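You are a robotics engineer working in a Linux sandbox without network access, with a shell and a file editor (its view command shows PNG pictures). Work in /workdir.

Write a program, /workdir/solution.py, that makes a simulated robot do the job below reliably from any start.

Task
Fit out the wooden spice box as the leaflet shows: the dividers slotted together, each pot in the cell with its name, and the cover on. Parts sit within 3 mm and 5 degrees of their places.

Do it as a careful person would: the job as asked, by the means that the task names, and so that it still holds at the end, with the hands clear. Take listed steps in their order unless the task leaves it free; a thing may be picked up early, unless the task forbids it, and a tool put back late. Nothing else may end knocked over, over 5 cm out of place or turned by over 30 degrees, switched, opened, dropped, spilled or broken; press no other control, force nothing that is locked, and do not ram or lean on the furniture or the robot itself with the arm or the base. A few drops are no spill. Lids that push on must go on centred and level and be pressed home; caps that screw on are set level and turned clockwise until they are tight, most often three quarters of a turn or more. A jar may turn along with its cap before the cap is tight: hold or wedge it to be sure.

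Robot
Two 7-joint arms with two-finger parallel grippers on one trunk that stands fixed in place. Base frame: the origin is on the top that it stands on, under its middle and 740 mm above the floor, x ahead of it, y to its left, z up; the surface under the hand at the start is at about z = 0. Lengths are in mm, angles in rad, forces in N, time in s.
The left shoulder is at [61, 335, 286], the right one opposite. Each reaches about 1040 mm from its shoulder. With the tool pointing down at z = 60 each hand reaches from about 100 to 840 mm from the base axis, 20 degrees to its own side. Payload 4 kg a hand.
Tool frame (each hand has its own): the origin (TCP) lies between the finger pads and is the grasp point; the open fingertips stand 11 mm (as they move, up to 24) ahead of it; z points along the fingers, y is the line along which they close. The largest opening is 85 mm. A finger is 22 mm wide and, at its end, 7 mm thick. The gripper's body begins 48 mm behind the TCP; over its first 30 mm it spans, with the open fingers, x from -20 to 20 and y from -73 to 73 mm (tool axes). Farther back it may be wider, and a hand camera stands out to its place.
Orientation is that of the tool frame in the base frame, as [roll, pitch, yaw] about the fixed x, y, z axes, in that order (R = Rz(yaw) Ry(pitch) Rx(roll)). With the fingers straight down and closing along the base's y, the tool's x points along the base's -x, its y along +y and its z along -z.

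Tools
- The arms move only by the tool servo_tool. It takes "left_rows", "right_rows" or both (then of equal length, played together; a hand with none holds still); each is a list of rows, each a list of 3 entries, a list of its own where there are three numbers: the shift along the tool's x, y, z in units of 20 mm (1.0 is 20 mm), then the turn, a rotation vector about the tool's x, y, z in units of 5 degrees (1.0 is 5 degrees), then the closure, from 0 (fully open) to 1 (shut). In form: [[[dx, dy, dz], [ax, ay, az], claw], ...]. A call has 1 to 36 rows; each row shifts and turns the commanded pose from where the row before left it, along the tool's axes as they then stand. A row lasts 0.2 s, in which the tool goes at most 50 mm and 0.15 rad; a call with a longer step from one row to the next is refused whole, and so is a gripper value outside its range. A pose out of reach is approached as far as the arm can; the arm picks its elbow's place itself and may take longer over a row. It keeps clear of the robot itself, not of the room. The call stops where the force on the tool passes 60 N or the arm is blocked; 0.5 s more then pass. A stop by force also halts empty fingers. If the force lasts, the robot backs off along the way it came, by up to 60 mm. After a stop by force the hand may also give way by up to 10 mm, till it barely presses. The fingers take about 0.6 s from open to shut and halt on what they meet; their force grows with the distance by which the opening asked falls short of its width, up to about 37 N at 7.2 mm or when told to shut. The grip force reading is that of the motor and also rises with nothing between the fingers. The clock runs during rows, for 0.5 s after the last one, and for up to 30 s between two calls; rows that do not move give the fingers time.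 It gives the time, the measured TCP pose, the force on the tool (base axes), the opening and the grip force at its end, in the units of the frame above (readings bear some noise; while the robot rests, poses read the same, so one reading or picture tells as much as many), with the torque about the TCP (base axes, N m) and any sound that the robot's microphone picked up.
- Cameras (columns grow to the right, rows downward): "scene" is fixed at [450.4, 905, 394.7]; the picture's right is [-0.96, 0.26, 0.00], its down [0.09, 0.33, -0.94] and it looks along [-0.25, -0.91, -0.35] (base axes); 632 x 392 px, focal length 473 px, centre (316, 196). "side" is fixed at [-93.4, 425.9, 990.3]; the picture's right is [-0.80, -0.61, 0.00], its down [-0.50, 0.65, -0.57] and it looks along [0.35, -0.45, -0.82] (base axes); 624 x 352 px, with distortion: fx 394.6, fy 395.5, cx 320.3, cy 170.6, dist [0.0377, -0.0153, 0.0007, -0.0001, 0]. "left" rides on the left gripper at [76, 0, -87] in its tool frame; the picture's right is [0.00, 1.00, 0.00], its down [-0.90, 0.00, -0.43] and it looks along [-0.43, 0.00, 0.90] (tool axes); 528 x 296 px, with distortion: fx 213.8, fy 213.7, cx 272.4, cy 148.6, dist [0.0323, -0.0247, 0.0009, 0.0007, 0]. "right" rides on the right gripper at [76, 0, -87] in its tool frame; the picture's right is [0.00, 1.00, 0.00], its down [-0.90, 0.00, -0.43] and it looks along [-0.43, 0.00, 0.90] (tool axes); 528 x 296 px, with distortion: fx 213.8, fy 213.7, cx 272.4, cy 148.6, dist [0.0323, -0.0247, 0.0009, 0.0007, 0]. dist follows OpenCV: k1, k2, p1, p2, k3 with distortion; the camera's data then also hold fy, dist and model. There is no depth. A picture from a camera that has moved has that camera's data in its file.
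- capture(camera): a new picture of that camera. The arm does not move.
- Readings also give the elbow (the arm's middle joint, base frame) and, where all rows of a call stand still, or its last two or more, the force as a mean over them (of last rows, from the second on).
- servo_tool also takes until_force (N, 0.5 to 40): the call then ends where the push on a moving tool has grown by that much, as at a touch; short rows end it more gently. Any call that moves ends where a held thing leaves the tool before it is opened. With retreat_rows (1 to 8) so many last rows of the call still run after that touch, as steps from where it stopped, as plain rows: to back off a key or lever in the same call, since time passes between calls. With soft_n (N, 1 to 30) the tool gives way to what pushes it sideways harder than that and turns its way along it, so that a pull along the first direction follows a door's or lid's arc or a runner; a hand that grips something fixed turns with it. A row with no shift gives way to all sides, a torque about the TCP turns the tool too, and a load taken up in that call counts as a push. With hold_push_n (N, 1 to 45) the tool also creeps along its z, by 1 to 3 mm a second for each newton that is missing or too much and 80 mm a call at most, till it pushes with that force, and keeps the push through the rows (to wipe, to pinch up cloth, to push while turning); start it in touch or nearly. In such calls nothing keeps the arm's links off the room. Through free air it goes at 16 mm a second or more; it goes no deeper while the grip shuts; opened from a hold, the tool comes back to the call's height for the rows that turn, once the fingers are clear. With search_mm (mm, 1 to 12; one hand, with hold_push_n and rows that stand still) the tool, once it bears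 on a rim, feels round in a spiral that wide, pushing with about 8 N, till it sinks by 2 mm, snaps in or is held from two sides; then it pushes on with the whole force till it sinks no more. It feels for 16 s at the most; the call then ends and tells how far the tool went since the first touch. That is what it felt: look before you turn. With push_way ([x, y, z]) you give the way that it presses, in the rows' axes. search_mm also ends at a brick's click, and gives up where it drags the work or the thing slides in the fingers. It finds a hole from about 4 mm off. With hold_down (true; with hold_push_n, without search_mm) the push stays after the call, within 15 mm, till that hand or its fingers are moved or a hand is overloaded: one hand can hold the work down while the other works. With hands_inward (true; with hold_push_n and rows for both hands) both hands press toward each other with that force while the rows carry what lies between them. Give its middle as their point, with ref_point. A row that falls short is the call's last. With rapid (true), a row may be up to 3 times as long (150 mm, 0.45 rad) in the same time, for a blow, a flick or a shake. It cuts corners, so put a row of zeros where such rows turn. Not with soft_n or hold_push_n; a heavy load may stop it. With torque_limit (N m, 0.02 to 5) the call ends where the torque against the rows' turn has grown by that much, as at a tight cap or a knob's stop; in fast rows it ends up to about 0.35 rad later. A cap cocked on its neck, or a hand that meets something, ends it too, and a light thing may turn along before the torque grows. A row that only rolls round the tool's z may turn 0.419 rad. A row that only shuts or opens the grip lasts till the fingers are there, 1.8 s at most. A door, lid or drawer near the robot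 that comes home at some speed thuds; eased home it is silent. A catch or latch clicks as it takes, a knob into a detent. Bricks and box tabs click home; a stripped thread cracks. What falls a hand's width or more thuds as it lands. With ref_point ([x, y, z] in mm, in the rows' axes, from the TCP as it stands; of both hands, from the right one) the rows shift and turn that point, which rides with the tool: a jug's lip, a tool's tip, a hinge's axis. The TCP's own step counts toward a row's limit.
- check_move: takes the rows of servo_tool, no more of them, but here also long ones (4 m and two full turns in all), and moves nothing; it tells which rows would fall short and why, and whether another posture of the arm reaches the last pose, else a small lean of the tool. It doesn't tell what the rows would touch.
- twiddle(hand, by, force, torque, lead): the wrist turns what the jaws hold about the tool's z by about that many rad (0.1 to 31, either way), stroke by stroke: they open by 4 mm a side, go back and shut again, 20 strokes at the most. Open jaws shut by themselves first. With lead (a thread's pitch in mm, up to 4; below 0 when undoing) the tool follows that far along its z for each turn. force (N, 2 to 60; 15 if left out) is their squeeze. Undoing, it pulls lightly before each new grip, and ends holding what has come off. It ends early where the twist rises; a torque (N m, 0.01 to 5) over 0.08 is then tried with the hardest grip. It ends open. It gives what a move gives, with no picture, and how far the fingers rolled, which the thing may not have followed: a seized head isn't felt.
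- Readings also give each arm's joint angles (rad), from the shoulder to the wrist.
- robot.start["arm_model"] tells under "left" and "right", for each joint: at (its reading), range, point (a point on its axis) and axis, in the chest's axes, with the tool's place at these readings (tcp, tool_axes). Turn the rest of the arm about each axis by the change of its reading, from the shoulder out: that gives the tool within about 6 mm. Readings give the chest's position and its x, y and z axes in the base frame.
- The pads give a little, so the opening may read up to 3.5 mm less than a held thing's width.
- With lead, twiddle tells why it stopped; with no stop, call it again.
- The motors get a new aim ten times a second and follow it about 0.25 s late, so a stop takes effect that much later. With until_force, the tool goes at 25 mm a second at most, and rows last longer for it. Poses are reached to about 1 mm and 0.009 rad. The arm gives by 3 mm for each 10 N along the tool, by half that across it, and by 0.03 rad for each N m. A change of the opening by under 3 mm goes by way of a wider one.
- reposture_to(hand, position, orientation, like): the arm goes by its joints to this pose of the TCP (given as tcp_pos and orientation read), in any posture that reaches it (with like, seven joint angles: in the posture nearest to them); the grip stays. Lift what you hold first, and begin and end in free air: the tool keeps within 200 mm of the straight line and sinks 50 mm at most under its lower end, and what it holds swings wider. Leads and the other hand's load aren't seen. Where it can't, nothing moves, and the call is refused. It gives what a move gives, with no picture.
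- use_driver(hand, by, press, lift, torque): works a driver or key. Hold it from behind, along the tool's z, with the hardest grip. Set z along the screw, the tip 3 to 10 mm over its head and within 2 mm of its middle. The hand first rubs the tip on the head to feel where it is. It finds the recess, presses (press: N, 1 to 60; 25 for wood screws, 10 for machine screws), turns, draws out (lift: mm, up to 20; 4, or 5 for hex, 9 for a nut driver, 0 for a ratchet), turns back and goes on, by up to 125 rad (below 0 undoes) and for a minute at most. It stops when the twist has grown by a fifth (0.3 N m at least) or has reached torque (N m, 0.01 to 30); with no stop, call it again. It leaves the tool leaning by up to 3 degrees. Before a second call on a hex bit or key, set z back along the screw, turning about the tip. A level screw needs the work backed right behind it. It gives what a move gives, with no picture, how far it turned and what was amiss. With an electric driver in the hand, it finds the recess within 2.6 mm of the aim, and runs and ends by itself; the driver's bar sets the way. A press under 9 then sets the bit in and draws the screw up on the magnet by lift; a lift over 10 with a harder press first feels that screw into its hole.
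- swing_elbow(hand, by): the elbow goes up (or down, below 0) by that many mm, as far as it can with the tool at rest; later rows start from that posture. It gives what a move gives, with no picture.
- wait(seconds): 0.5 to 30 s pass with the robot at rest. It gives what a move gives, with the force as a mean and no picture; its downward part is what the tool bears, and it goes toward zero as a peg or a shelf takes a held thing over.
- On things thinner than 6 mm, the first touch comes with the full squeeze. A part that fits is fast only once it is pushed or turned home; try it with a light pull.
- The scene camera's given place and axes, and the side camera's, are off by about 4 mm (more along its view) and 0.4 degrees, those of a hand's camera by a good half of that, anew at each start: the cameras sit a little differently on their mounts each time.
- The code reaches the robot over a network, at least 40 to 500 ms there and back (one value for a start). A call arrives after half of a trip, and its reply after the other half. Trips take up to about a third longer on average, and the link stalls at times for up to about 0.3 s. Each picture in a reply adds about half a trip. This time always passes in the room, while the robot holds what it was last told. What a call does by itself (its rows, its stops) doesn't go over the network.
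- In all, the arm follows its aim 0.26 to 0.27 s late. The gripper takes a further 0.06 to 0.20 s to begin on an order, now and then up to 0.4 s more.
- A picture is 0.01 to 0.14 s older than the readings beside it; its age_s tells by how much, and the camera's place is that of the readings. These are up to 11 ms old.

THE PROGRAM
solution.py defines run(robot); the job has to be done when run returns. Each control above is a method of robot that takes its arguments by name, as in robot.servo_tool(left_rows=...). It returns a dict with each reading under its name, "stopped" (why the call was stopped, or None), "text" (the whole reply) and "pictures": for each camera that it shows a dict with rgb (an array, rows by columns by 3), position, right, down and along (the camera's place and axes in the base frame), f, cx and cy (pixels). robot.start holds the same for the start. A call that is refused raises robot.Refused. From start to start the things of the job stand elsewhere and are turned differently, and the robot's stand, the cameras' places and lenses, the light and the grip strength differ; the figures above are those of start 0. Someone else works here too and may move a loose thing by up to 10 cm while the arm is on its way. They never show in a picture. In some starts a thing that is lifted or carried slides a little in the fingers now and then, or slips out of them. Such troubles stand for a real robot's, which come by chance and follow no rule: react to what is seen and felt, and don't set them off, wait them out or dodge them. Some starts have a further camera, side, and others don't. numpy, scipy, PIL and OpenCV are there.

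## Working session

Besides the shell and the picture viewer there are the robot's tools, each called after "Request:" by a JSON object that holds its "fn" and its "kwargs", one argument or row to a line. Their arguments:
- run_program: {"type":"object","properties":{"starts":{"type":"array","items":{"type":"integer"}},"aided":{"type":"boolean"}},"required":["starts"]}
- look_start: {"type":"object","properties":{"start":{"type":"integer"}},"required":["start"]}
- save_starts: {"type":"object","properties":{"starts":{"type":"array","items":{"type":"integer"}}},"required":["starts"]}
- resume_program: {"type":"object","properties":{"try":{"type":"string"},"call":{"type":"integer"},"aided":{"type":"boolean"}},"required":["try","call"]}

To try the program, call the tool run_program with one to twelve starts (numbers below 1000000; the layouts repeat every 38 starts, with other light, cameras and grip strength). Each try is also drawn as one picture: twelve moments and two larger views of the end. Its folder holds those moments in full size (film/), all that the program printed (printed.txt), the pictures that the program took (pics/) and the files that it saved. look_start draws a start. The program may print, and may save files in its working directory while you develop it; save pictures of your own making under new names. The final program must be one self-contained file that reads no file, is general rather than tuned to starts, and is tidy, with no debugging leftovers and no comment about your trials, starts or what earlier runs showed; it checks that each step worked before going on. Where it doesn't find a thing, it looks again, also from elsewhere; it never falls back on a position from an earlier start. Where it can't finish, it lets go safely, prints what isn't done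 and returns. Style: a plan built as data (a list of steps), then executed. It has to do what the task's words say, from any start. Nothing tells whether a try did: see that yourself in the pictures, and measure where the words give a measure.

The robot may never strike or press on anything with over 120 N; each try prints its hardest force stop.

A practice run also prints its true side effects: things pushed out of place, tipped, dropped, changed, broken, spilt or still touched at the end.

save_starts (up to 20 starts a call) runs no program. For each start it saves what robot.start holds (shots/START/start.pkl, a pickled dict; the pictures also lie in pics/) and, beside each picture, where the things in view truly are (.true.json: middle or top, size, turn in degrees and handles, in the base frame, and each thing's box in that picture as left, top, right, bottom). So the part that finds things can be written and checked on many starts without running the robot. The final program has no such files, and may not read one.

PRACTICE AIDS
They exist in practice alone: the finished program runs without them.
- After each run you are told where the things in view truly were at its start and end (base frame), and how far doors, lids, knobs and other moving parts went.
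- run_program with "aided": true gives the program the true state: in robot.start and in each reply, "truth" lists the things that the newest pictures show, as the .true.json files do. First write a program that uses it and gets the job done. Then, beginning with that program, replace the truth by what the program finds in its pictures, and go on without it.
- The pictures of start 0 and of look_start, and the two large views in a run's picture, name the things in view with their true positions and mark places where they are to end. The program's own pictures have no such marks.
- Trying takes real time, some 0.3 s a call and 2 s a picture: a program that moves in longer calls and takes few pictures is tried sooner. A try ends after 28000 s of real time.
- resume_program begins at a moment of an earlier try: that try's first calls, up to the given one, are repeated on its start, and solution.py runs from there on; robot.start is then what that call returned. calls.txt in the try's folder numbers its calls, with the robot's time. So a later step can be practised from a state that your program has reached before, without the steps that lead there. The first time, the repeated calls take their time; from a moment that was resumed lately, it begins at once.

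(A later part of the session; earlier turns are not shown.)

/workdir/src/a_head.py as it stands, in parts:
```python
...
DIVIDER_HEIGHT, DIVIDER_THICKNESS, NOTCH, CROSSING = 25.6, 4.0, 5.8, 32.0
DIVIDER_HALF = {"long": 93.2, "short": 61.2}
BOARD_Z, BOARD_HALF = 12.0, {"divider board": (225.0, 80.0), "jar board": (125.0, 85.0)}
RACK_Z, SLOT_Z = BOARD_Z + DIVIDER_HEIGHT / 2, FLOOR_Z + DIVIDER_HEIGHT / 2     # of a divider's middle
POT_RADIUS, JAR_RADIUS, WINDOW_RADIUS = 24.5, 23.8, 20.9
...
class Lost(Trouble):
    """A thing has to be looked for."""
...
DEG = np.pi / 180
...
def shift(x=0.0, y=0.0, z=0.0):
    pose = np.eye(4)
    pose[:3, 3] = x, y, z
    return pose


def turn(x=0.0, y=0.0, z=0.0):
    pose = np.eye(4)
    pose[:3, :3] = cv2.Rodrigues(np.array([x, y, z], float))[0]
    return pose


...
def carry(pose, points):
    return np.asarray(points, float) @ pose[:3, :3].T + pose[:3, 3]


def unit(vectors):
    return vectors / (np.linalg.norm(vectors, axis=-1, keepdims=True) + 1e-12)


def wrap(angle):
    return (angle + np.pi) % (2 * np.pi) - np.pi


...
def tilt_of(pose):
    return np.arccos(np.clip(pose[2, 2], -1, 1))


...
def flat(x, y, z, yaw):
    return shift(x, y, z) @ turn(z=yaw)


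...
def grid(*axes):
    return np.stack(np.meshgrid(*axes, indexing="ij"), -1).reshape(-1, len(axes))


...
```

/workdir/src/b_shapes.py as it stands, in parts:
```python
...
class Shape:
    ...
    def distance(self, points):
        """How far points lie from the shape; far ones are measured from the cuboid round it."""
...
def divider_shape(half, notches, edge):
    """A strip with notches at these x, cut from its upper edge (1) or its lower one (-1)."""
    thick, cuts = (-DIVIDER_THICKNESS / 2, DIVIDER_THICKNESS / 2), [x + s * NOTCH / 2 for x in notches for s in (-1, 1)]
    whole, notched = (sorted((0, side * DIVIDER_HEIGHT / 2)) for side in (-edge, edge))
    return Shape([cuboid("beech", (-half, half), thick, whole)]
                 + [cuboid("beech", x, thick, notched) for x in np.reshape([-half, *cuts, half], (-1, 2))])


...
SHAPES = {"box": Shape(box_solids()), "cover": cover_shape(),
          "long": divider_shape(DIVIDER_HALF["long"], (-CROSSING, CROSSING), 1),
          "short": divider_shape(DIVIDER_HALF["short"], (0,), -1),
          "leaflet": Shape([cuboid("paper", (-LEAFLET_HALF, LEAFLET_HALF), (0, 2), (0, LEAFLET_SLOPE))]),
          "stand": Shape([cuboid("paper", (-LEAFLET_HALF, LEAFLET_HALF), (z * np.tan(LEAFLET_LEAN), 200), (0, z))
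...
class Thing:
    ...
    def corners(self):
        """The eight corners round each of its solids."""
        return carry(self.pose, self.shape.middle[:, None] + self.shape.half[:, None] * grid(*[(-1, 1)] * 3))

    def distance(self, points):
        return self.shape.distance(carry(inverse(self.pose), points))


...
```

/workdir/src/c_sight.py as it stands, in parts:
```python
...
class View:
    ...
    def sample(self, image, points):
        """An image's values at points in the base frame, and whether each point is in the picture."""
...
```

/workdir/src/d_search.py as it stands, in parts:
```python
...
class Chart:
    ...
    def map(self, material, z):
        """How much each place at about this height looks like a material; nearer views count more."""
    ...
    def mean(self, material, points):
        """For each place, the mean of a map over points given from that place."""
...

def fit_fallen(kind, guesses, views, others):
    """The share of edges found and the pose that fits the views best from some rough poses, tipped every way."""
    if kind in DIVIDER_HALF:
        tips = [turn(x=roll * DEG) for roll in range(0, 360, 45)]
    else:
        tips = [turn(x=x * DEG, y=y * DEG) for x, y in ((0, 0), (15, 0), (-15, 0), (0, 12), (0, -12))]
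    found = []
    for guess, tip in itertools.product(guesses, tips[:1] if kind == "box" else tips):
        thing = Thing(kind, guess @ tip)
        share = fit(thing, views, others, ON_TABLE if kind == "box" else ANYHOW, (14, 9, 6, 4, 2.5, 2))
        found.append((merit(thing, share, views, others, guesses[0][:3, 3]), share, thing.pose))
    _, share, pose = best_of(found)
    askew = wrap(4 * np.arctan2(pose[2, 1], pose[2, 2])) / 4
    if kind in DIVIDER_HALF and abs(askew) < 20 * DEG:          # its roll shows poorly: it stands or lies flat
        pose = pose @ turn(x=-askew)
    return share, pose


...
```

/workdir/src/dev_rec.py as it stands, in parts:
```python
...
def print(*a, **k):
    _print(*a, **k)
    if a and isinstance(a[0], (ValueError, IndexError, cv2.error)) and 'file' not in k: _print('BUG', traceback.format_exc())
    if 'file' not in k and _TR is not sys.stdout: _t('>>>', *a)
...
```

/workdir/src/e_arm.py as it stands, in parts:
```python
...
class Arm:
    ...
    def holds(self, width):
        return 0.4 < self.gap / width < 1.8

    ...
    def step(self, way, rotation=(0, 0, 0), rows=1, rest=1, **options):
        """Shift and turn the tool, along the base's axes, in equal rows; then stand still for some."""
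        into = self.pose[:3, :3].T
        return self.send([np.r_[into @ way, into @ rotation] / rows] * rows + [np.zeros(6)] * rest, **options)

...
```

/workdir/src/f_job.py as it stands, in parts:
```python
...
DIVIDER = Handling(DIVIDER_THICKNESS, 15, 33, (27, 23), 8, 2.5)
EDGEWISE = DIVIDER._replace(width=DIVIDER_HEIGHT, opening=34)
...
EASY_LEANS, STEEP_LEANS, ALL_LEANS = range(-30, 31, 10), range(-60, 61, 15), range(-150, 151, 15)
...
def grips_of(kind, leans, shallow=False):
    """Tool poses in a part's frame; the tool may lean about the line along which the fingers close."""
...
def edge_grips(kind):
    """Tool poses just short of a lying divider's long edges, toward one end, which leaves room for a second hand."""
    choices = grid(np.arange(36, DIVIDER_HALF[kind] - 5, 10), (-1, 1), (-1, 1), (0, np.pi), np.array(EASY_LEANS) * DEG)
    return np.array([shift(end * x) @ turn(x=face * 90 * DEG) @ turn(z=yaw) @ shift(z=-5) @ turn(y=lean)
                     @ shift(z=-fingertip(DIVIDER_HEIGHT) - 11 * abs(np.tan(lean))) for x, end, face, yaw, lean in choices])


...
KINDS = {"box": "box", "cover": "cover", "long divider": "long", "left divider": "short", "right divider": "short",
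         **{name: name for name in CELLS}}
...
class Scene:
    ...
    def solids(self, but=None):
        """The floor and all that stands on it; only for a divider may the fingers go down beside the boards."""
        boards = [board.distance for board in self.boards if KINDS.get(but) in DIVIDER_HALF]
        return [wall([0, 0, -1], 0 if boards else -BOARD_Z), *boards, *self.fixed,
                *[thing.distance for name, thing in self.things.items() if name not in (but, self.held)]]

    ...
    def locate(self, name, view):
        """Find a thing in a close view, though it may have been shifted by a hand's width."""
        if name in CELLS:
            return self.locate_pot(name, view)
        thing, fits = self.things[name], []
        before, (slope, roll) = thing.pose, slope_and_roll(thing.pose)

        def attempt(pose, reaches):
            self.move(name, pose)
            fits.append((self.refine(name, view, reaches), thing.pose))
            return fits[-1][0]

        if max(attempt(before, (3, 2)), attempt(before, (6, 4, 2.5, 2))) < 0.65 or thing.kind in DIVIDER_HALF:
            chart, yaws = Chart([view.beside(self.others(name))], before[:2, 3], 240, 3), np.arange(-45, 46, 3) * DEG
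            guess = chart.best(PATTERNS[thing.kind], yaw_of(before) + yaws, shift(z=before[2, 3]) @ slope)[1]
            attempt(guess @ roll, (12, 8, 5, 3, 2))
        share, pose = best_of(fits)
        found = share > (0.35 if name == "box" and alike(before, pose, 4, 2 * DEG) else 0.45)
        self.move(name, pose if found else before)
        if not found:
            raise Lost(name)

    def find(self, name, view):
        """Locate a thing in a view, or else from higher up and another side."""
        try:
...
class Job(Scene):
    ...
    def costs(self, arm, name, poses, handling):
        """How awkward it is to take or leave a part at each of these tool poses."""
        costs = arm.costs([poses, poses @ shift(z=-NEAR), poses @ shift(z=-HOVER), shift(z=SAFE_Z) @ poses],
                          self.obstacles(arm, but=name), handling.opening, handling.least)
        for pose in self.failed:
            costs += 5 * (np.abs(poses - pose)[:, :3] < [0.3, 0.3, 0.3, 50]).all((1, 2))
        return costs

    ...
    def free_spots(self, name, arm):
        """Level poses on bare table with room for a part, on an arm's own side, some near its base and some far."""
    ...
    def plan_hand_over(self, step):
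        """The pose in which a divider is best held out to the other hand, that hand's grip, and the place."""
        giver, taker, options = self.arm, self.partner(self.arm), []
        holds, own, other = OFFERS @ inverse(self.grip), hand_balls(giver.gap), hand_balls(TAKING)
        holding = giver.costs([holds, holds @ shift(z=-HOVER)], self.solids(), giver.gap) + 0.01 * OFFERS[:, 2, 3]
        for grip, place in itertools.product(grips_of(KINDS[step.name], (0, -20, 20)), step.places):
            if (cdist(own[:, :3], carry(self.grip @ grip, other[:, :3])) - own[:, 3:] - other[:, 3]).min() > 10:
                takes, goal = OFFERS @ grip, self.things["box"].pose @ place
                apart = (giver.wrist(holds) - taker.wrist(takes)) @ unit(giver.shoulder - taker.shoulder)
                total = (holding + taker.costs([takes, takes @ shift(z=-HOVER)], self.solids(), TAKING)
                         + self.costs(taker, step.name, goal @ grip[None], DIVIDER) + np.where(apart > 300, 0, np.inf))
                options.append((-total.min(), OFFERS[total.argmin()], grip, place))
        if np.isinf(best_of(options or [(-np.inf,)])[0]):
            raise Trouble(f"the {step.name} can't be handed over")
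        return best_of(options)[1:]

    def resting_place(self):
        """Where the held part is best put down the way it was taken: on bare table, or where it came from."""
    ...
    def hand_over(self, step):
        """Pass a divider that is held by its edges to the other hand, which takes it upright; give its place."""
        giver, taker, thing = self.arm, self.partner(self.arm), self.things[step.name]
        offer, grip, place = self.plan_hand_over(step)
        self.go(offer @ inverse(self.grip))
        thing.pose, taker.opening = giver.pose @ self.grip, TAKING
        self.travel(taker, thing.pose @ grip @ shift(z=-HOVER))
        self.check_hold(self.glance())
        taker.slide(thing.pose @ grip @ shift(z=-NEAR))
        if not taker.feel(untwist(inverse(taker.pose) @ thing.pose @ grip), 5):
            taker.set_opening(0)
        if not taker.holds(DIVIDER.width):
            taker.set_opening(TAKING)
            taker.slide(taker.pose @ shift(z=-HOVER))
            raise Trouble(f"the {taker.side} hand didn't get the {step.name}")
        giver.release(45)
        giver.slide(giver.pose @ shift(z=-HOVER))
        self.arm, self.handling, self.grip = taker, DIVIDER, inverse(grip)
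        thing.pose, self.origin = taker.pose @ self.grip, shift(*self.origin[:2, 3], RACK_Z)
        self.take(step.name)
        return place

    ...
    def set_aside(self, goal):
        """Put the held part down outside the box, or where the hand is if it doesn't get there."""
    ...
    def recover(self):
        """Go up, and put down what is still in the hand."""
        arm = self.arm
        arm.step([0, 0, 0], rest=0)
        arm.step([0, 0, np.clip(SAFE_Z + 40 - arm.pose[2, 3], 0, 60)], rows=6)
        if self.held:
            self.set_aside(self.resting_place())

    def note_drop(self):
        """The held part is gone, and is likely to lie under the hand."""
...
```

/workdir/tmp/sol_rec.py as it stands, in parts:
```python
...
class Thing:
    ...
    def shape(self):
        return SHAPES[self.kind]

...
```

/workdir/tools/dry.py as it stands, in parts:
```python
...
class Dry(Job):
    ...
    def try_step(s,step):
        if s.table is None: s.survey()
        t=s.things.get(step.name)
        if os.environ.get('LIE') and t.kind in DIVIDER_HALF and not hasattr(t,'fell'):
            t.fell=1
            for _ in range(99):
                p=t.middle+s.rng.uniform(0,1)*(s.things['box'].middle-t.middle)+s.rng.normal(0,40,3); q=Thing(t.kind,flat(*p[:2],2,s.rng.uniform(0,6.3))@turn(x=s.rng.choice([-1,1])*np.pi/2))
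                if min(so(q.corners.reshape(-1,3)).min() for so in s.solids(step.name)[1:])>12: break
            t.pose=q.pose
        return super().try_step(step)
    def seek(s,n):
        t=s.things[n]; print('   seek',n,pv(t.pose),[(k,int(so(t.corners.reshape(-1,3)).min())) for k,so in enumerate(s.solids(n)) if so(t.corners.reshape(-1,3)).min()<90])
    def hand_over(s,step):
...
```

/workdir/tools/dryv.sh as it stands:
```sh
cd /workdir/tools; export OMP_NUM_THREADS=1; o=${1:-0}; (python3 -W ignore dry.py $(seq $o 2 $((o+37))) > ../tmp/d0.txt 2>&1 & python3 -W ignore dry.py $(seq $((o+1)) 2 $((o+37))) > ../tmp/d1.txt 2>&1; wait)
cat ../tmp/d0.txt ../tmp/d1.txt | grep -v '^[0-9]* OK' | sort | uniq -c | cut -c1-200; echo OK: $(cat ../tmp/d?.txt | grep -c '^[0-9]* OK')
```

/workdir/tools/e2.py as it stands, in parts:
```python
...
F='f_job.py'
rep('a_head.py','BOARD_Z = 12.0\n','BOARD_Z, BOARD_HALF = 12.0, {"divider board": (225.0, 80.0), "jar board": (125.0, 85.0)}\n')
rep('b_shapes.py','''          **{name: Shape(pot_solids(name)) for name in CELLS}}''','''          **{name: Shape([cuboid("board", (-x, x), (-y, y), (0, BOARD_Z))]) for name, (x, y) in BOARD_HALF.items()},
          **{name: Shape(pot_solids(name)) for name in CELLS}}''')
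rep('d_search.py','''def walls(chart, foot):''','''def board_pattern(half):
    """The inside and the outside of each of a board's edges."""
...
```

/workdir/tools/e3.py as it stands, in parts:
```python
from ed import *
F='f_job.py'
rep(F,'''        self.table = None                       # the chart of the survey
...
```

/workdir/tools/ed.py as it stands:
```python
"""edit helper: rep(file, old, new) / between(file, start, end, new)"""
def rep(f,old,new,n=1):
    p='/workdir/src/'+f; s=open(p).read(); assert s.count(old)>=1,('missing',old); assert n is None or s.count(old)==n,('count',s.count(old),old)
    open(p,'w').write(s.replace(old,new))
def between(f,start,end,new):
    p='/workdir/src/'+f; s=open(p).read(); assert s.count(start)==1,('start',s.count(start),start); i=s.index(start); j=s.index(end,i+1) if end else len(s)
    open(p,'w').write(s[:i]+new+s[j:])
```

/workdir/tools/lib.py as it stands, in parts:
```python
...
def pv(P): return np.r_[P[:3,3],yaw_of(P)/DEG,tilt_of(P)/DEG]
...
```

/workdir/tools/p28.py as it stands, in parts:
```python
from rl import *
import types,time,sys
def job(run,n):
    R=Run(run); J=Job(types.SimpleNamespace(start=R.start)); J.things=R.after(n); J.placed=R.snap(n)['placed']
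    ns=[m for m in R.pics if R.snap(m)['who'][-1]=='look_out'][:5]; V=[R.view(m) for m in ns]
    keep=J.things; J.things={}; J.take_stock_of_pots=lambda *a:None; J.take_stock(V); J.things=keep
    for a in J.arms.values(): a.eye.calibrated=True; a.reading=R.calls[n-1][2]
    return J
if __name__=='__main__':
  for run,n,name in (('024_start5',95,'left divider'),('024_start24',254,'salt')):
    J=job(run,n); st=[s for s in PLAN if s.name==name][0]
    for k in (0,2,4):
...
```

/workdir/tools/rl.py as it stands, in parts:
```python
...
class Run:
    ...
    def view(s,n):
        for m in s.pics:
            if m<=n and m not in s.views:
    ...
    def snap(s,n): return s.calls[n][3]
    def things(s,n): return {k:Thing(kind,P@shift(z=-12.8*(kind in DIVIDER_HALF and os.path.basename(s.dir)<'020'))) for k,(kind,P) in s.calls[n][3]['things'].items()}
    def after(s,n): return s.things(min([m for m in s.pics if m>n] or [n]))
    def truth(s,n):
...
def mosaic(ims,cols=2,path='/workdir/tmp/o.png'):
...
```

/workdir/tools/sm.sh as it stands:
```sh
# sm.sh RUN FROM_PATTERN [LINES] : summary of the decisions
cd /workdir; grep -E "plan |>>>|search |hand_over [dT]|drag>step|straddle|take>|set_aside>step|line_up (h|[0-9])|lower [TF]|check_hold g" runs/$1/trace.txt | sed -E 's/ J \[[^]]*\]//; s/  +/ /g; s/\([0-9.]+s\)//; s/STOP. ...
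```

```bash
cd /workdir && sed -E 's/ J \[[^]]*\]//; s/  +/ /g' runs/027_start8/trace.txt | sed -n '/^#226 /,/^#236 /p' | cut -c1-220; for r in 027_start28 027_start4; do echo == $r;  W=150 bash tools/sm.sh $r "TEST DROP" 200 | grep -E -B4 -A1 "not between" | grep -v check_hold; done; cd tools; python3 -c "
from rl import *
r=Run('027_start8')
for n in (228,230,232,233,234):
  for t in r.truth(n): 
    if 'short' in t['name']: print(n,{k:t[k] for k in t if k in('centre','yaw','tilt')})
"
```

```text
#226 439s park>travel>go l[20] [441.2 -43.5 698.6] F [-0.3 0. 0. ] gap 15.0 
#227 440s go>travel>go r[3] [ 498.2 -691.1 129.5] F [-0.9 0.7 -0.3] gap 34.2 
#228 440s PIC right try_step>install>hover
 refine right divider 0.92 [ 458.4 -658.4 -0.4 -41.2 90.3] (0.0s)
 refine right divider 0.92 [ 458.4 -658.4 -0.4 -41.2 90.3] (0.0s)
 refine right divider 0.92 [ 458.4 -658.4 -0.4 -41.2 90.3] (0.0s)
 locate right divider [ 458.4 -658.4 -0.4 -41.2 90.3] (0.1s)
 plan right divider right open 34 least 0 tool [ 499.1 -694.2 30.8] lean 4 (0.0s)
#229 442s install>pick_up>slide r[5] [ 496.7 -693.4 59. ] F [ 0.3 0.3 -0.1] gap 34.2 
#230 442s PIC right try_step>install>pick_up
 refine right divider 0.78 [ 456.3 -656.3 -0.4 -41.1 90.3] (0.0s)
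#231 445s install>pick_up>feel r[9] [ 498.4 -690.6 30.7] F [ 0. 0.1 -0.8] gap 34.2 
#232 445s PIC right try_step>install>pick_up
 refine right divider 0.53 [ 456.6 -657. -0.4 -40.8 90.3] (0.0s)
#233 448s install>pick_up>straddle r[12] [ 498.2 -692. 23.8] F [ 0.1 -0.4 0.9] gap 34.2 STOP stopped in row 11 (right hand): the force on the tool changed by as much as was asked; the commanded pose now lies on the row's
#234 449s pick_up>take>set_opening r[1] [ 500.6 -691.4 28.3] F [-0.9 0.3 1.5] gap 0.0 STOP stopped in row 1 (right hand): the held thing left the tool; the commanded pose is now the measured one 
>>> the right divider is not between the fingers
#235 450s carry_out>recover>step r[1] [ 500.6 -691.3 28.2] F [ 0.2 -0.7 0.5] gap 34.0 
#236 452s carry_out>recover>step r[7] [ 499.6 -691.4 88.4] F [ 0.5 0.4 -0.8] gap 34.0 
== 027_start28
>>> TEST DROP long divider
>>> the long divider is not between the fingers
 search long divider at [392.7 217.2] True [381.8 288.5 13.7 83.1 90. ] 
--
 plan left divider left open 15 least 0 tool [462. 362. 45.2] lean 0 
 plan left divider left open 15 least 0 tool [460.2 362.1 45.2] lean 0 
#119 210s pick_up>take>set_opening l[1] [460.6 360.9 44.8] gap 4.2 
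>>> TEST DROP left divider
>>> the left divider is not between the fingers
 search left divider at [431.8 242.7] True [434.3 295.9 18.9 74.4 112.9] 
 plan left divider left open 34 least 0 tool [440.4 361.3 47.8] lean 29 
#137 241s install>pick_up>straddle l[12] [442.6 354.6 44. ] gap 34.0 STOP
#138 242s pick_up>take>set_opening l[1] [442.6 354.6 43.9] gap 0.2 
>>> the left divider is not between the fingers
 search left divider at [435.5 290.8] True [428.4 294.5 17.3 72.6 90. ] 
 plan left divider left open 34 least 0 tool [445.1 347.6 45.6] lean 1 
#153 269s install>pick_up>straddle l[12] [444.5 346.3 35.2] gap 33.7 
#154 270s pick_up>take>set_opening l[1] [446.1 346.7 42.6] gap 14.7 
>>> the left divider is not between the fingers
 search left divider at [428.4 294.4] True [428.2 295.2 25.1 72.9 179.9] 
--
 search left divider at [403.3 296.1] True [420.3 298.9 19.8 70.8 115.3] 
 plan left divider left open 34 least 0 tool [413.1 242.3 45.3] lean 25 
#185 331s install>pick_up>straddle l[12] [413.2 241.3 42.2] gap 34.3 STOP
#186 333s pick_up>take>set_opening l[1] [413.2 241.3 42. ] gap 0.0 
>>> the left divider is not between the fingers
 search left divider at [421.8 298.1] True [427.9 297.3 13.9 72.8 90. ] 
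--
 plan right divider left open 15 least 0 tool [362. 366. 45.2] lean 0 
 plan right divider left open 15 least 0 tool [364.6 370.7 45.2] lean 0 
#249 451s pick_up>take>set_opening l[1] [365.8 371.1 45.3] gap 3.8 
>>> TEST DROP right divider
>>> the right divider is not between the fingers
 search right divider at [319. 57.5] True [339.2 112.1 36. 122.2 90. ] 
--
 ! hand_over Trouble the right hand didn't get the right divider
>>> the right hand didn't get the right divider
#291 537s recover>set_aside>step l[12] [612.3 349.4 56.7] gap 0.0 STOP
>>> the right divider is not between the fingers
 search right divider at [582. 348.4] True [583.7 308.8 2. 29. 90. ] 
== 027_start4
>>> TEST DROP long divider
>>> the long divider is not between the fingers
 search long divider at [ 413.7 -253.2] True [ 397.1 -191.6 43.1 126.7 90. ] 
--
 plan left divider right open 15 least 0 tool [140.6 92. 45.2] lean 0 
 plan left divider right open 15 least 0 tool [140.4 95.6 45.2] lean 0 
#118 245s pick_up>take>set_opening r[1] [141.1 95.5 45.1] gap 4.1 
>>> TEST DROP left divider
>>> the left divider is not between the fingers
 search left divider at [ 332.5 -149.1] True [225.6 -46.3 33.4 105.5 90. ] 
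 plan left divider left open 34 least 0 tool [240.2 -98.8 80. ] lean 4 
#140 286s install>pick_up>straddle l[12] [241.2 -99.4 68.6] gap 34.1 
#141 287s pick_up>take>set_opening l[1] [241.5 -99.3 68.9] gap 25.8 
>>> the left divider is not between the fingers
 search left divider at [226.6 -48.6] True [195.6 -61.5 8.4 83.6 90. ] 
 plan left divider left open 34 least 0 tool [201.5 -8.7 41.3] lean 5 
#157 318s install>pick_up>straddle l[12] [201.4 -6.7 35.9] gap 33.7 STOP
#158 319s pick_up>take>set_opening l[1] [202.6 -8.4 39.7] gap 0.5 
>>> the left divider is not between the fingers
 search left divider at [196.8 -62.8] True [180.4 -61.5 8.7 78.1 90. ] 
--
 plan right divider right open 15 least 0 tool [210. 161.4 45.2] lean 0 
#218 435s pick_up>take>set_opening r[1] [209.9 163.6 45.1] gap 3.9 
>>> TEST DROP right divider
>>> the right divider is not between the fingers
 search right divider at [ 417.3 -280.6] True [ 416.6 -279.2 21. 51.2 179.5] 
228 {'centre': [462.0, -661.0, 2.0], 'yaw': 139.0, 'tilt': 90}
228 {'centre': [377.0, -257.0, 21.0], 'yaw': 44.0, 'tilt': 0}
230 {'centre': [462.0, -661.0, 2.0], 'yaw': 139.0, 'tilt': 90}
230 {'centre': [377.0, -257.0, 21.0], 'yaw': 44.0, 'tilt': 0}
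232 {'centre': [462.0, -661.0, 2.0], 'yaw': 139.0, 'tilt': 90}
232 {'centre': [377.0, -257.0, 21.0], 'yaw': 44.0, 'tilt': 0}
233 {'centre': [462.0, -661.0, 2.0], 'yaw': 139.0, 'tilt': 90}
233 {'centre': [377.0, -257.0, 21.0], 'yaw': 44.0, 'tilt': 0}
234 {'centre': [461.0, -665.0, 2.0], 'yaw': 129.0, 'tilt': 90}
234 {'centre': [377.0, -257.0, 21.0], 'yaw': 44.0, 'tilt': 0}
```

```bash
cd /workdir/tools && cat > e_tmp.py <<'EOF'
from ed import *
rep('a_head.py','''DIVIDER_HALF = {"long": 93.2, "short": 61.2}
''','''DIVIDER_HALF = {"long": 93.2, "short": 61.2}
NOTCHES = {"long": ((-CROSSING, CROSSING), 1), "short": ((0,), -1)}     # cut from the upper edge (1) or the lower
''')
rep('b_shapes.py','''    """A strip with notches at these x, cut from its upper edge (1) or its lower one (-1)."""
    thick, cuts = (-DIVIDER_THICKNESS / 2, DIVIDER_THICKNESS / 2), [x + s * NOTCH / 2 for x in notches for s in (-1, 1)]
''','''    thick = (-DIVIDER_THICKNESS / 2, DIVIDER_THICKNESS / 2)
    cuts = [x + side * NOTCH / 2 for x in notches for side in (-1, 1)]
''')
rep('b_shapes.py','''          "long": divider_shape(DIVIDER_HALF["long"], (-CROSSING, CROSSING), 1),
          "short": divider_shape(DIVIDER_HALF["short"], (0,), -1),
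''','''          **{kind: divider_shape(half, *NOTCHES[kind]) for kind, half in DIVIDER_HALF.items()},
''')
rep('d_search.py','''def fit_fallen(kind, guesses, views, others):''','''def notch_contrast(kind, pose, view):
    """By how much the colour changes across the places of a divider's notches."""
    places, edge = NOTCHES[kind]
    lines = np.array([grid(x + np.arange(-11, 12), [0], [edge * z]) for x in places for z in (5, 8)])
    rgb, seen = view.sample(view.rgb, carry(pose, lines))
    change = np.linalg.norm(rgb - np.median(rgb, axis=1, keepdims=True), axis=-1).max(1)
    return np.mean(change * seen.all(1))


def by_notches(kind, pose, views):
    """A divider's pose, turned over if views of its face clearly show the notches in the other edge."""
    views = [view for view in views if abs(unit(view.origin - pose[:3, 3]) @ pose[:3, 1]) > 0.5]
    over = pose @ turn(x=np.pi)
    here, there = (sum(notch_contrast(kind, way, view) for view in views) for way in (pose, over))
    return over if there > 1.5 * here + 10 else pose


def fit_fallen(kind, guesses, views, others):''')
rep('d_search.py','''    askew = wrap(4 * np.arctan2(pose[2, 1], pose[2, 2])) / 4
    if kind in DIVIDER_HALF and abs(askew) < 20 * DEG:          # its roll shows poorly: it stands or lies flat
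        pose = pose @ turn(x=-askew)
    return share, pose
''','''    if kind in DIVIDER_HALF:                    # its roll shows poorly, but mostly it stands or lies flat
        askew = wrap(4 * np.arctan2(pose[2, 1], pose[2, 2])) / 4
        pose = by_notches(kind, pose, views) @ turn(x=-askew * (abs(askew) < 20 * DEG))
    return share, pose
''')
rep('f_job.py','''        if not found:
            raise Lost(name)
''','''        if not found:
            raise Lost(name)
        if thing.kind in DIVIDER_HALF and abs(pose[2, 1]) > 0.7:
            thing.pose = by_notches(thing.kind, pose, [view])
''')
rep('f_job.py','grips_of(KINDS[step.name], (0, -20, 20))','grips_of(KINDS[step.name], EASY_LEANS)')
rep('f_job.py','''        if not taker.holds(DIVIDER.width):
''','''        if not 0.4 < taker.gap / DIVIDER.width < 3.5:           # it may sit aslant till the giver lets go
''')
EOF
python3 e_tmp.py && cat > p32.py <<'EOF'
from rl import *
import sys,os
for d in sorted(glob.glob('/workdir/runs/02[4-7]_start*')):
    if not os.path.exists(d+'/rec.pkl'): continue
    R=Run(os.path.basename(d)); out=[]
    for n in R.pics:
        who=R.snap(n)['who']
        if who[-1]!='hover' and 'search' not in who: continue
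        T=R.after(n)
        for k,t in T.items():
            if t.kind in DIVIDER_HALF and k not in R.snap(n)['placed'] and tilt_of(t.pose)>.3:
                v=R.view(n)
                if np.linalg.norm(v.origin-t.pose[:3,3])<300 and abs(unit(v.origin - t.pose[:3, 3]) @ t.pose[:3, 1]) > 0.5:
                    a,b=notch_contrast(t.kind,t.pose,v),notch_contrast(t.kind,t.pose@turn(x=np.pi),v)
                    out.append('%d%s:%d/%d%s'%(n,who[-1][0],a,b,'!' if b>1.5*a+10 else ''))
    print(os.path.basename(d),' '.join(out),flush=True)
EOF
python3 p32.py
```

```text
024_start1 66l:118/7 68h:103/5
024_start10 72l:0/0
024_start16 161l:51/16 163h:76/2
024_start18 151h:94/23 162l:0/0 164l:0/0
024_start20 
024_start22 64l:0/3 66h:125/3
024_start24 
024_start26 
024_start29 100l:0/0 102h:167/9
024_start31 
024_start35 
024_start5 
025_start0 72h:148/5 131l:51/0 133h:141/3
025_start11 149l:0/0 151h:153/10
025_start12 66l:0/3 68h:52/2
025_start14 
025_start17 
025_start2 
025_start24 102h:154/3 110h:128/11 112h:134/1 124l:138/7 126l:82/9 128l:119/5 130h:141/7
025_start3 
025_start5 99l:47/14 101l:39/10 103l:79/10 105h:124/3 112h:135/3 119h:109/1 126l:53/12 128l:45/13 130l:82/9 134h:91/2 141h:85/2 150h:125/4 157l:48/5 159l:50/10 161l:90/8 164h:103/5 173h:17/25 180h:76/65 187l:26/3 189l:20/10 191l:50/5 195h:19/62! 197h:3/28! 204h:6/12 214l:4/7 216l:10/5 218l:19/9 220h:44/2
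025_start6 
025_start7 151l:85/3 153h:127/3
025_start9 91l:0/0 93h:148/1
026_start5 96h:0/0 103l:15/12 105l:10/0 110h:10/3 117l:0/0 119l:5/0 121l:59/4 125h:3/5 132l:6/9 134l:2/6 136l:0/0 140h:0/0 147l:0/0 149l:0/8 152l:52/0 155h:11/10 162l:76/11 164l:70/13 166l:0/5 168h:81/2
027_start1 66l:51/5 68h:123/4 105h:85/3 137l:28/6 139l:67/20 141l:54/2 143h:119/3 201l:5/176! 203h:1/149! 514l:0/10! 516h:139/2 584l:0/0
027_start10 66l:45/30 68h:158/4 184l:0/0 186h:141/1
027_start13 71l:149/9 73h:129/5 233h:205/5
027_start15 66l:0/0 68h:120/2 138l:178/4 140h:183/2
027_start19 64l:141/1 66h:164/5 80l:4/4 82l:82/70 84l:44/4 86h:72/2 153l:0/0 157h:124/6 227h:128/4 239l:131/2 241l:167/2 244l:136/2 246h:143/1
027_start21 119l:0/0 121h:172/9
027_start23 66l:37/0 68h:71/1 203l:0/4 205h:8/11 212l:92/2 214l:115/0 216l:0/2 218h:120/3
027_start25 
027_start28 68l:0/2 70h:179/7 130l:0/2 132h:181/9 142l:80/174! 144l:59/167! 146l:183/8 148h:197/10 159l:10/54! 161l:7/45! 176l:0/7 178h:72/3 190l:149/85 192l:74/92 194l:147/6 196h:147/9 260l:0/0 262h:170/5 294l:58/37 296l:5/4 298l:97/4 300h:175/1
027_start30 102l:0/0 113h:52/8 174l:0/0 176h:141/7
027_start4 56l:95/3 69h:122/2 133h:109/3 146l:75/8 148l:59/48 150l:137/5 152h:124/4 162l:9/103! 164l:16/142! 166l:142/4 168h:161/5
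027_start8 55l:161/6 67h:118/5 137l:138/7 139h:175/1 204l:0/0 206h:133/8 228h:133/2 238l:36/85! 240l:24/115! 242l:98/5 244h:127/2 265h:138/3 287h:117/3 311l:73/2 313l:100/2 315l:84/7 317h:122/3 334h:137/3 356h:9/10 363l:101/0 365l:64/2 367l:100/1 369h:119/1 390h:141/3 411h:99/9 434l:96/1 436l:86/2 438l:71/3 440h:90/10 461h:127/3 482h:112/2
```

```bash
cd /workdir/tools && cat > e_tmp.py <<'EOF'
from ed import *
rep('f_job.py','''        if self.held:
            self.set_aside(self.resting_place())
''','''        if self.held:
            self.lost += [self.held] * (KINDS[self.held] in DIVIDER_HALF)       # it will topple or settle
            self.set_aside(self.resting_place())
''')
EOF
python3 e_tmp.py; sed -i 's/+s.rng.normal(0,40,3); q=/+s.rng.normal(0,float(os.environ.get("SIG",40)),3); q=/' dry.py
python3 - <<'EOF'
s=open('dry.py').read()
s=s.replace("if min(so(q.corners.reshape(-1,3)).min() for so in s.solids(step.name)[1:])>12: break","if min(so(q.corners.reshape(-1,3)).min() for so in s.solids(step.name)[3:])>12:\n                    d=min(b.distance(q.corners.reshape(-1,3)).min() for b in s.boards); dm=max(b.distance(q.corners.reshape(-1,3)).max()<0 for b in s.boards)\n                    if dm: q.pose=shift(z=12)@q.pose\n                    if dm or d>12: break")
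s=s.replace("t=s.things[n]; print('   seek',n,pv(t.pose),[(k,int(so(t.corners.reshape(-1,3)).min())) for k,so in enumerate(s.solids(n)) if so(t.corners.reshape(-1,3)).min()<90])","t=s.things[n]; s.log.append('seek%s'%t.pose[:2,3].round(-1).astype(int).tolist())")
open('dry.py','w').write(s)
EOF
cd /workdir; time LIE=1 SIG=110 bash tools/dryv.sh 0; grep -h "seek\|\*" tmp/d?.txt | cut -c1-250
```

```text
      1 13 FAIL long:r>l@[410, 140, 180](279,0.71,0.70) seek[-30, 10] seek[-30, 10] seek[-30, 10] seek[-30, 10] | 191s 83 calls 26 pics cpu 9
      1 19 FAIL seek[0, 480] seek[0, 480] seek[0, 480] seek[0, 480] | 101s 49 calls 15 pics cpu 6
      1 30 FAIL long:r>l@[410, -100, 270](279,0.64,0.70) seek[30, 0] seek[30, 0] seek[30, 0] seek[30, 0] | 185s 83 calls 26 pics cpu 6
      1 35 FAIL long:l>r@[380, -10, 180](279,0.74,0.54) seek[70, 430] seek[70, 430] seek[70, 430] seek[70, 430] | 208s 85 calls 26 pics cpu 6
      1 4 FAIL long:l>r@[420, -130, 180](279,0.70,0.70) left:r*(359,0.70,0.70) seek[360, -490] left:r*(279,0.70,0.70) seek[360, -490] left:r*(359,0.70,0.70) seek[360, -490] left:r*(279,0.70,0.70) seek
     45 no hand can move the left divider
     15 no hand can move the long divider
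     13 the left divider can't be handed over
OK: 33
4 FAIL long:l>r@[420, -130, 180](279,0.70,0.70) left:r*(359,0.70,0.70) seek[360, -490] left:r*(279,0.70,0.70) seek[360, -490] left:r*(359,0.70,0.70) seek[360, -490] left:r*(279,0.70,0.70) seek[360, -490] left:r/20*(219,0.80,0.80) seek[360, -490] left
30 FAIL long:r>l@[410, -100, 270](279,0.64,0.70) seek[30, 0] seek[30, 0] seek[30, 0] seek[30, 0] | 185s 83 calls 26 pics cpu 6
13 FAIL long:r>l@[410, 140, 180](279,0.71,0.70) seek[-30, 10] seek[-30, 10] seek[-30, 10] seek[-30, 10] | 191s 83 calls 26 pics cpu 9
19 FAIL seek[0, 480] seek[0, 480] seek[0, 480] seek[0, 480] | 101s 49 calls 15 pics cpu 6
35 FAIL long:l>r@[380, -10, 180](279,0.74,0.54) seek[70, 430] seek[70, 430] seek[70, 430] seek[70, 430] | 208s 85 calls 26 pics cpu 6
real	1m45.332s
user	3m16.822s
sys	0m0.373s
```

```bash
cd /workdir/tools && cat > p33.py <<'EOF'
from p28 import *
ims=[]
for run,n in (('027_start8',210),('027_start4',138),('027_start1',205),('027_start10',184)):
    J=job(run,n); name='right divider'; J.held=name
    bare, size = (J.table.map("table", 0) > 0.5).astype(np.uint8), 61
    margin = J.table.cell * cv2.distanceTransform(cv2.medianBlur(bare, 5), cv2.DIST_L2, 3)
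    im=np.dstack([bare*90]*3).astype(np.uint8)
    G=edge_grips('short'); G=G[(np.abs(G[:,0,3])<60)&(G[:,1,3]>0)]
    for i in range(0,bare.shape[0],6):
        for j in range(0,bare.shape[1],6):
            if margin[i,j]<25: continue
            p=J.table.places[i,j]; best=np.inf; any_=[0,0]
            for yaw in range(0,180,30):
                P=flat(*p,2,yaw*DEG)@turn(x=np.pi/2); q=Thing('short',P); pts=carry(P,grid([-61,-30,0,30,61],[0],[-13,13]))
                if min(s(pts+[0,0,10]).min() for s in J.solids(name)[1:])<3: continue
                c=[J.costs(a,name,P@edge_grips('short')[::3],EDGEWISE).min() for a in J.arms.values()]
                any_=[x or np.isfinite(y) for x,y in zip(any_,c)]; best=min(best,sum(c))
            col=(0,255,0) if np.isfinite(best) else (255,120,0) if any_[0] else (0,0,255) if any_[1] else (0,0,0)
            cv2.circle(im,(j,i),3 if margin[i,j]>78 else 1,col,-1)
    for a in J.arms.values():
        for sp in J.free_spots(name,a)[::24]:
            cv2.circle(im,(int((sp[1,3]-J.table.ys[0])/4),int((sp[0,3]-J.table.xs[0])/4)),5,(0,255,255) if a.side=='left' else (255,255,255),1)
    ims.append(cv2.resize(im[::-1,::-1],None,fx=2,fy=2,interpolation=cv2.INTER_NEAREST))
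mosaic(ims,2)
EOF
time python3 -W ignore p33.py
```

```text
Traceback (most recent call last):
  File "/workdir/tools/p33.py", line 4, in <module>
    J=job(run,n); name='right divider'; J.held=name
  File "/workdir/tools/p28.py", line 4, in job
    R=Run(run); J=Job(types.SimpleNamespace(start=R.start)); J.things=R.after(n); J.placed=R.snap(n)['placed']
                                                                                           ~~~~~~~~~^^^^^^^^^^
TypeError: 'NoneType' object is not subscriptable

real	1m57.249s
user	1m56.973s
sys	0m0.263s
```

View /workdir/tmp/o.png

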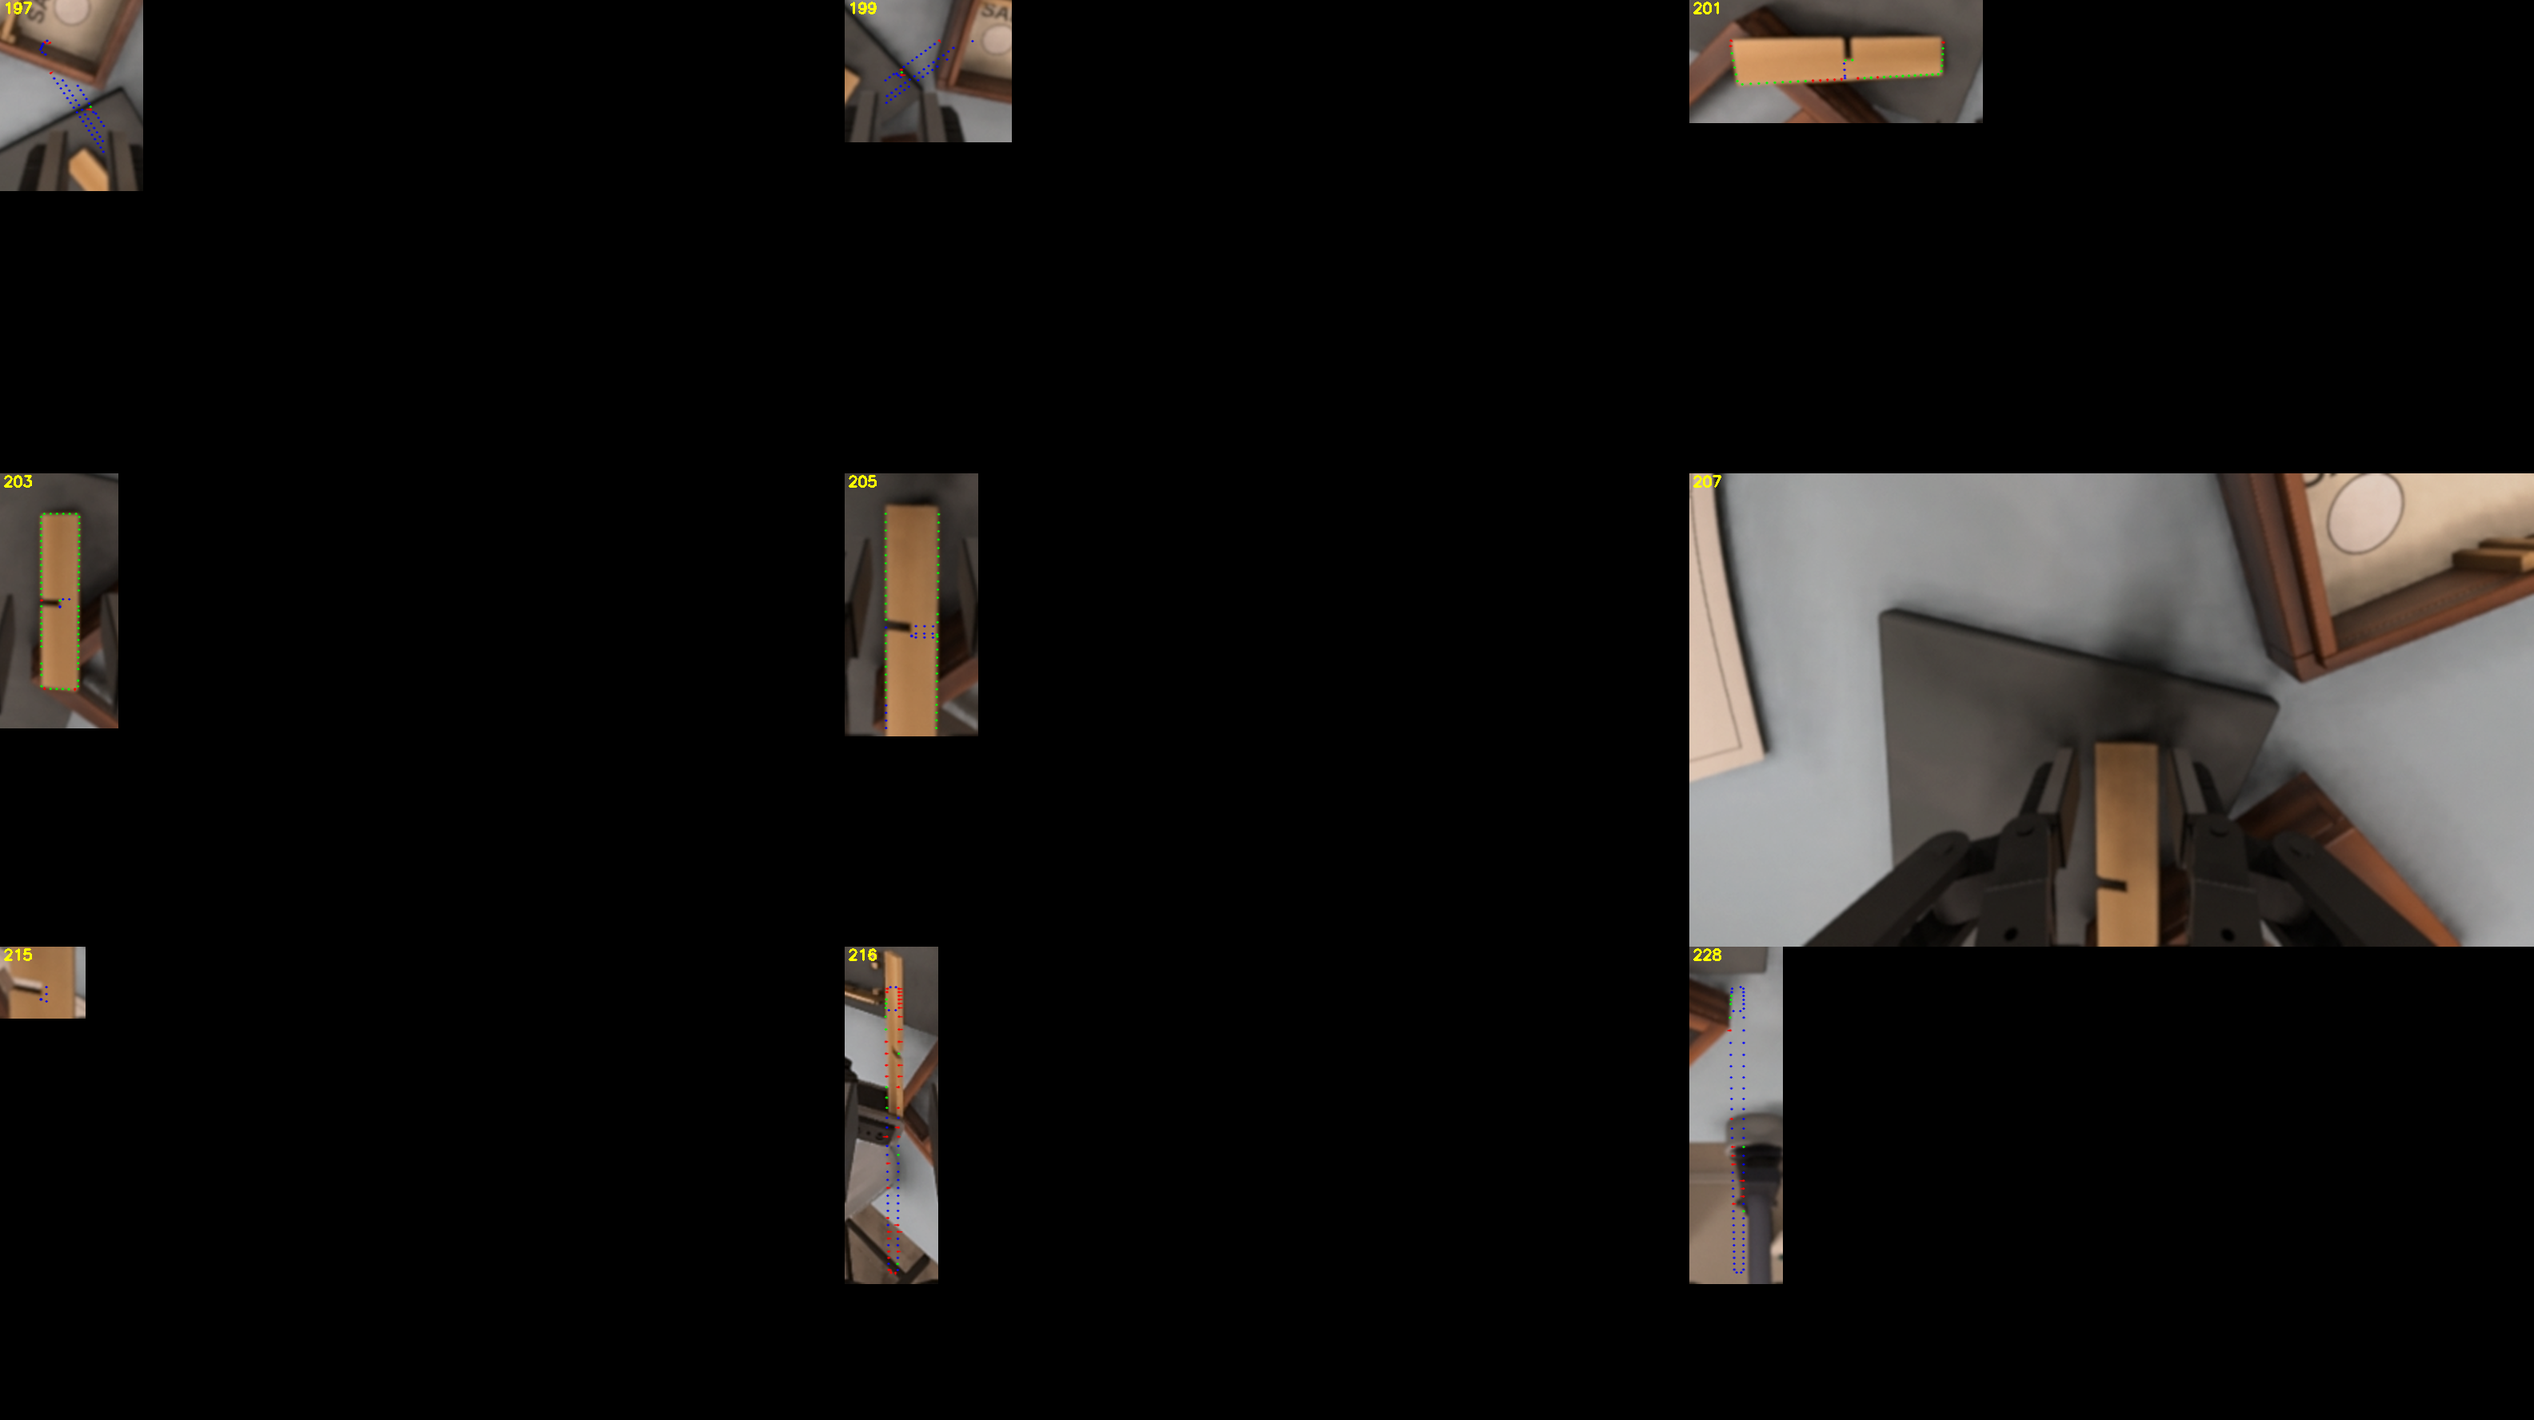

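```bash
cd /workdir/tools && sed -i "s/(('027_start8',210),('027_start4',138),('027_start1',205),('027_start10',184))/(('027_start8',206),('027_start4',133))/; s/range(0,180,30)/range(0,180,45)/" p33.py && time python3 -W ignore p33.py
```

```text
real	2m23.785s
user	2m23.864s
sys	0m0.256s
```

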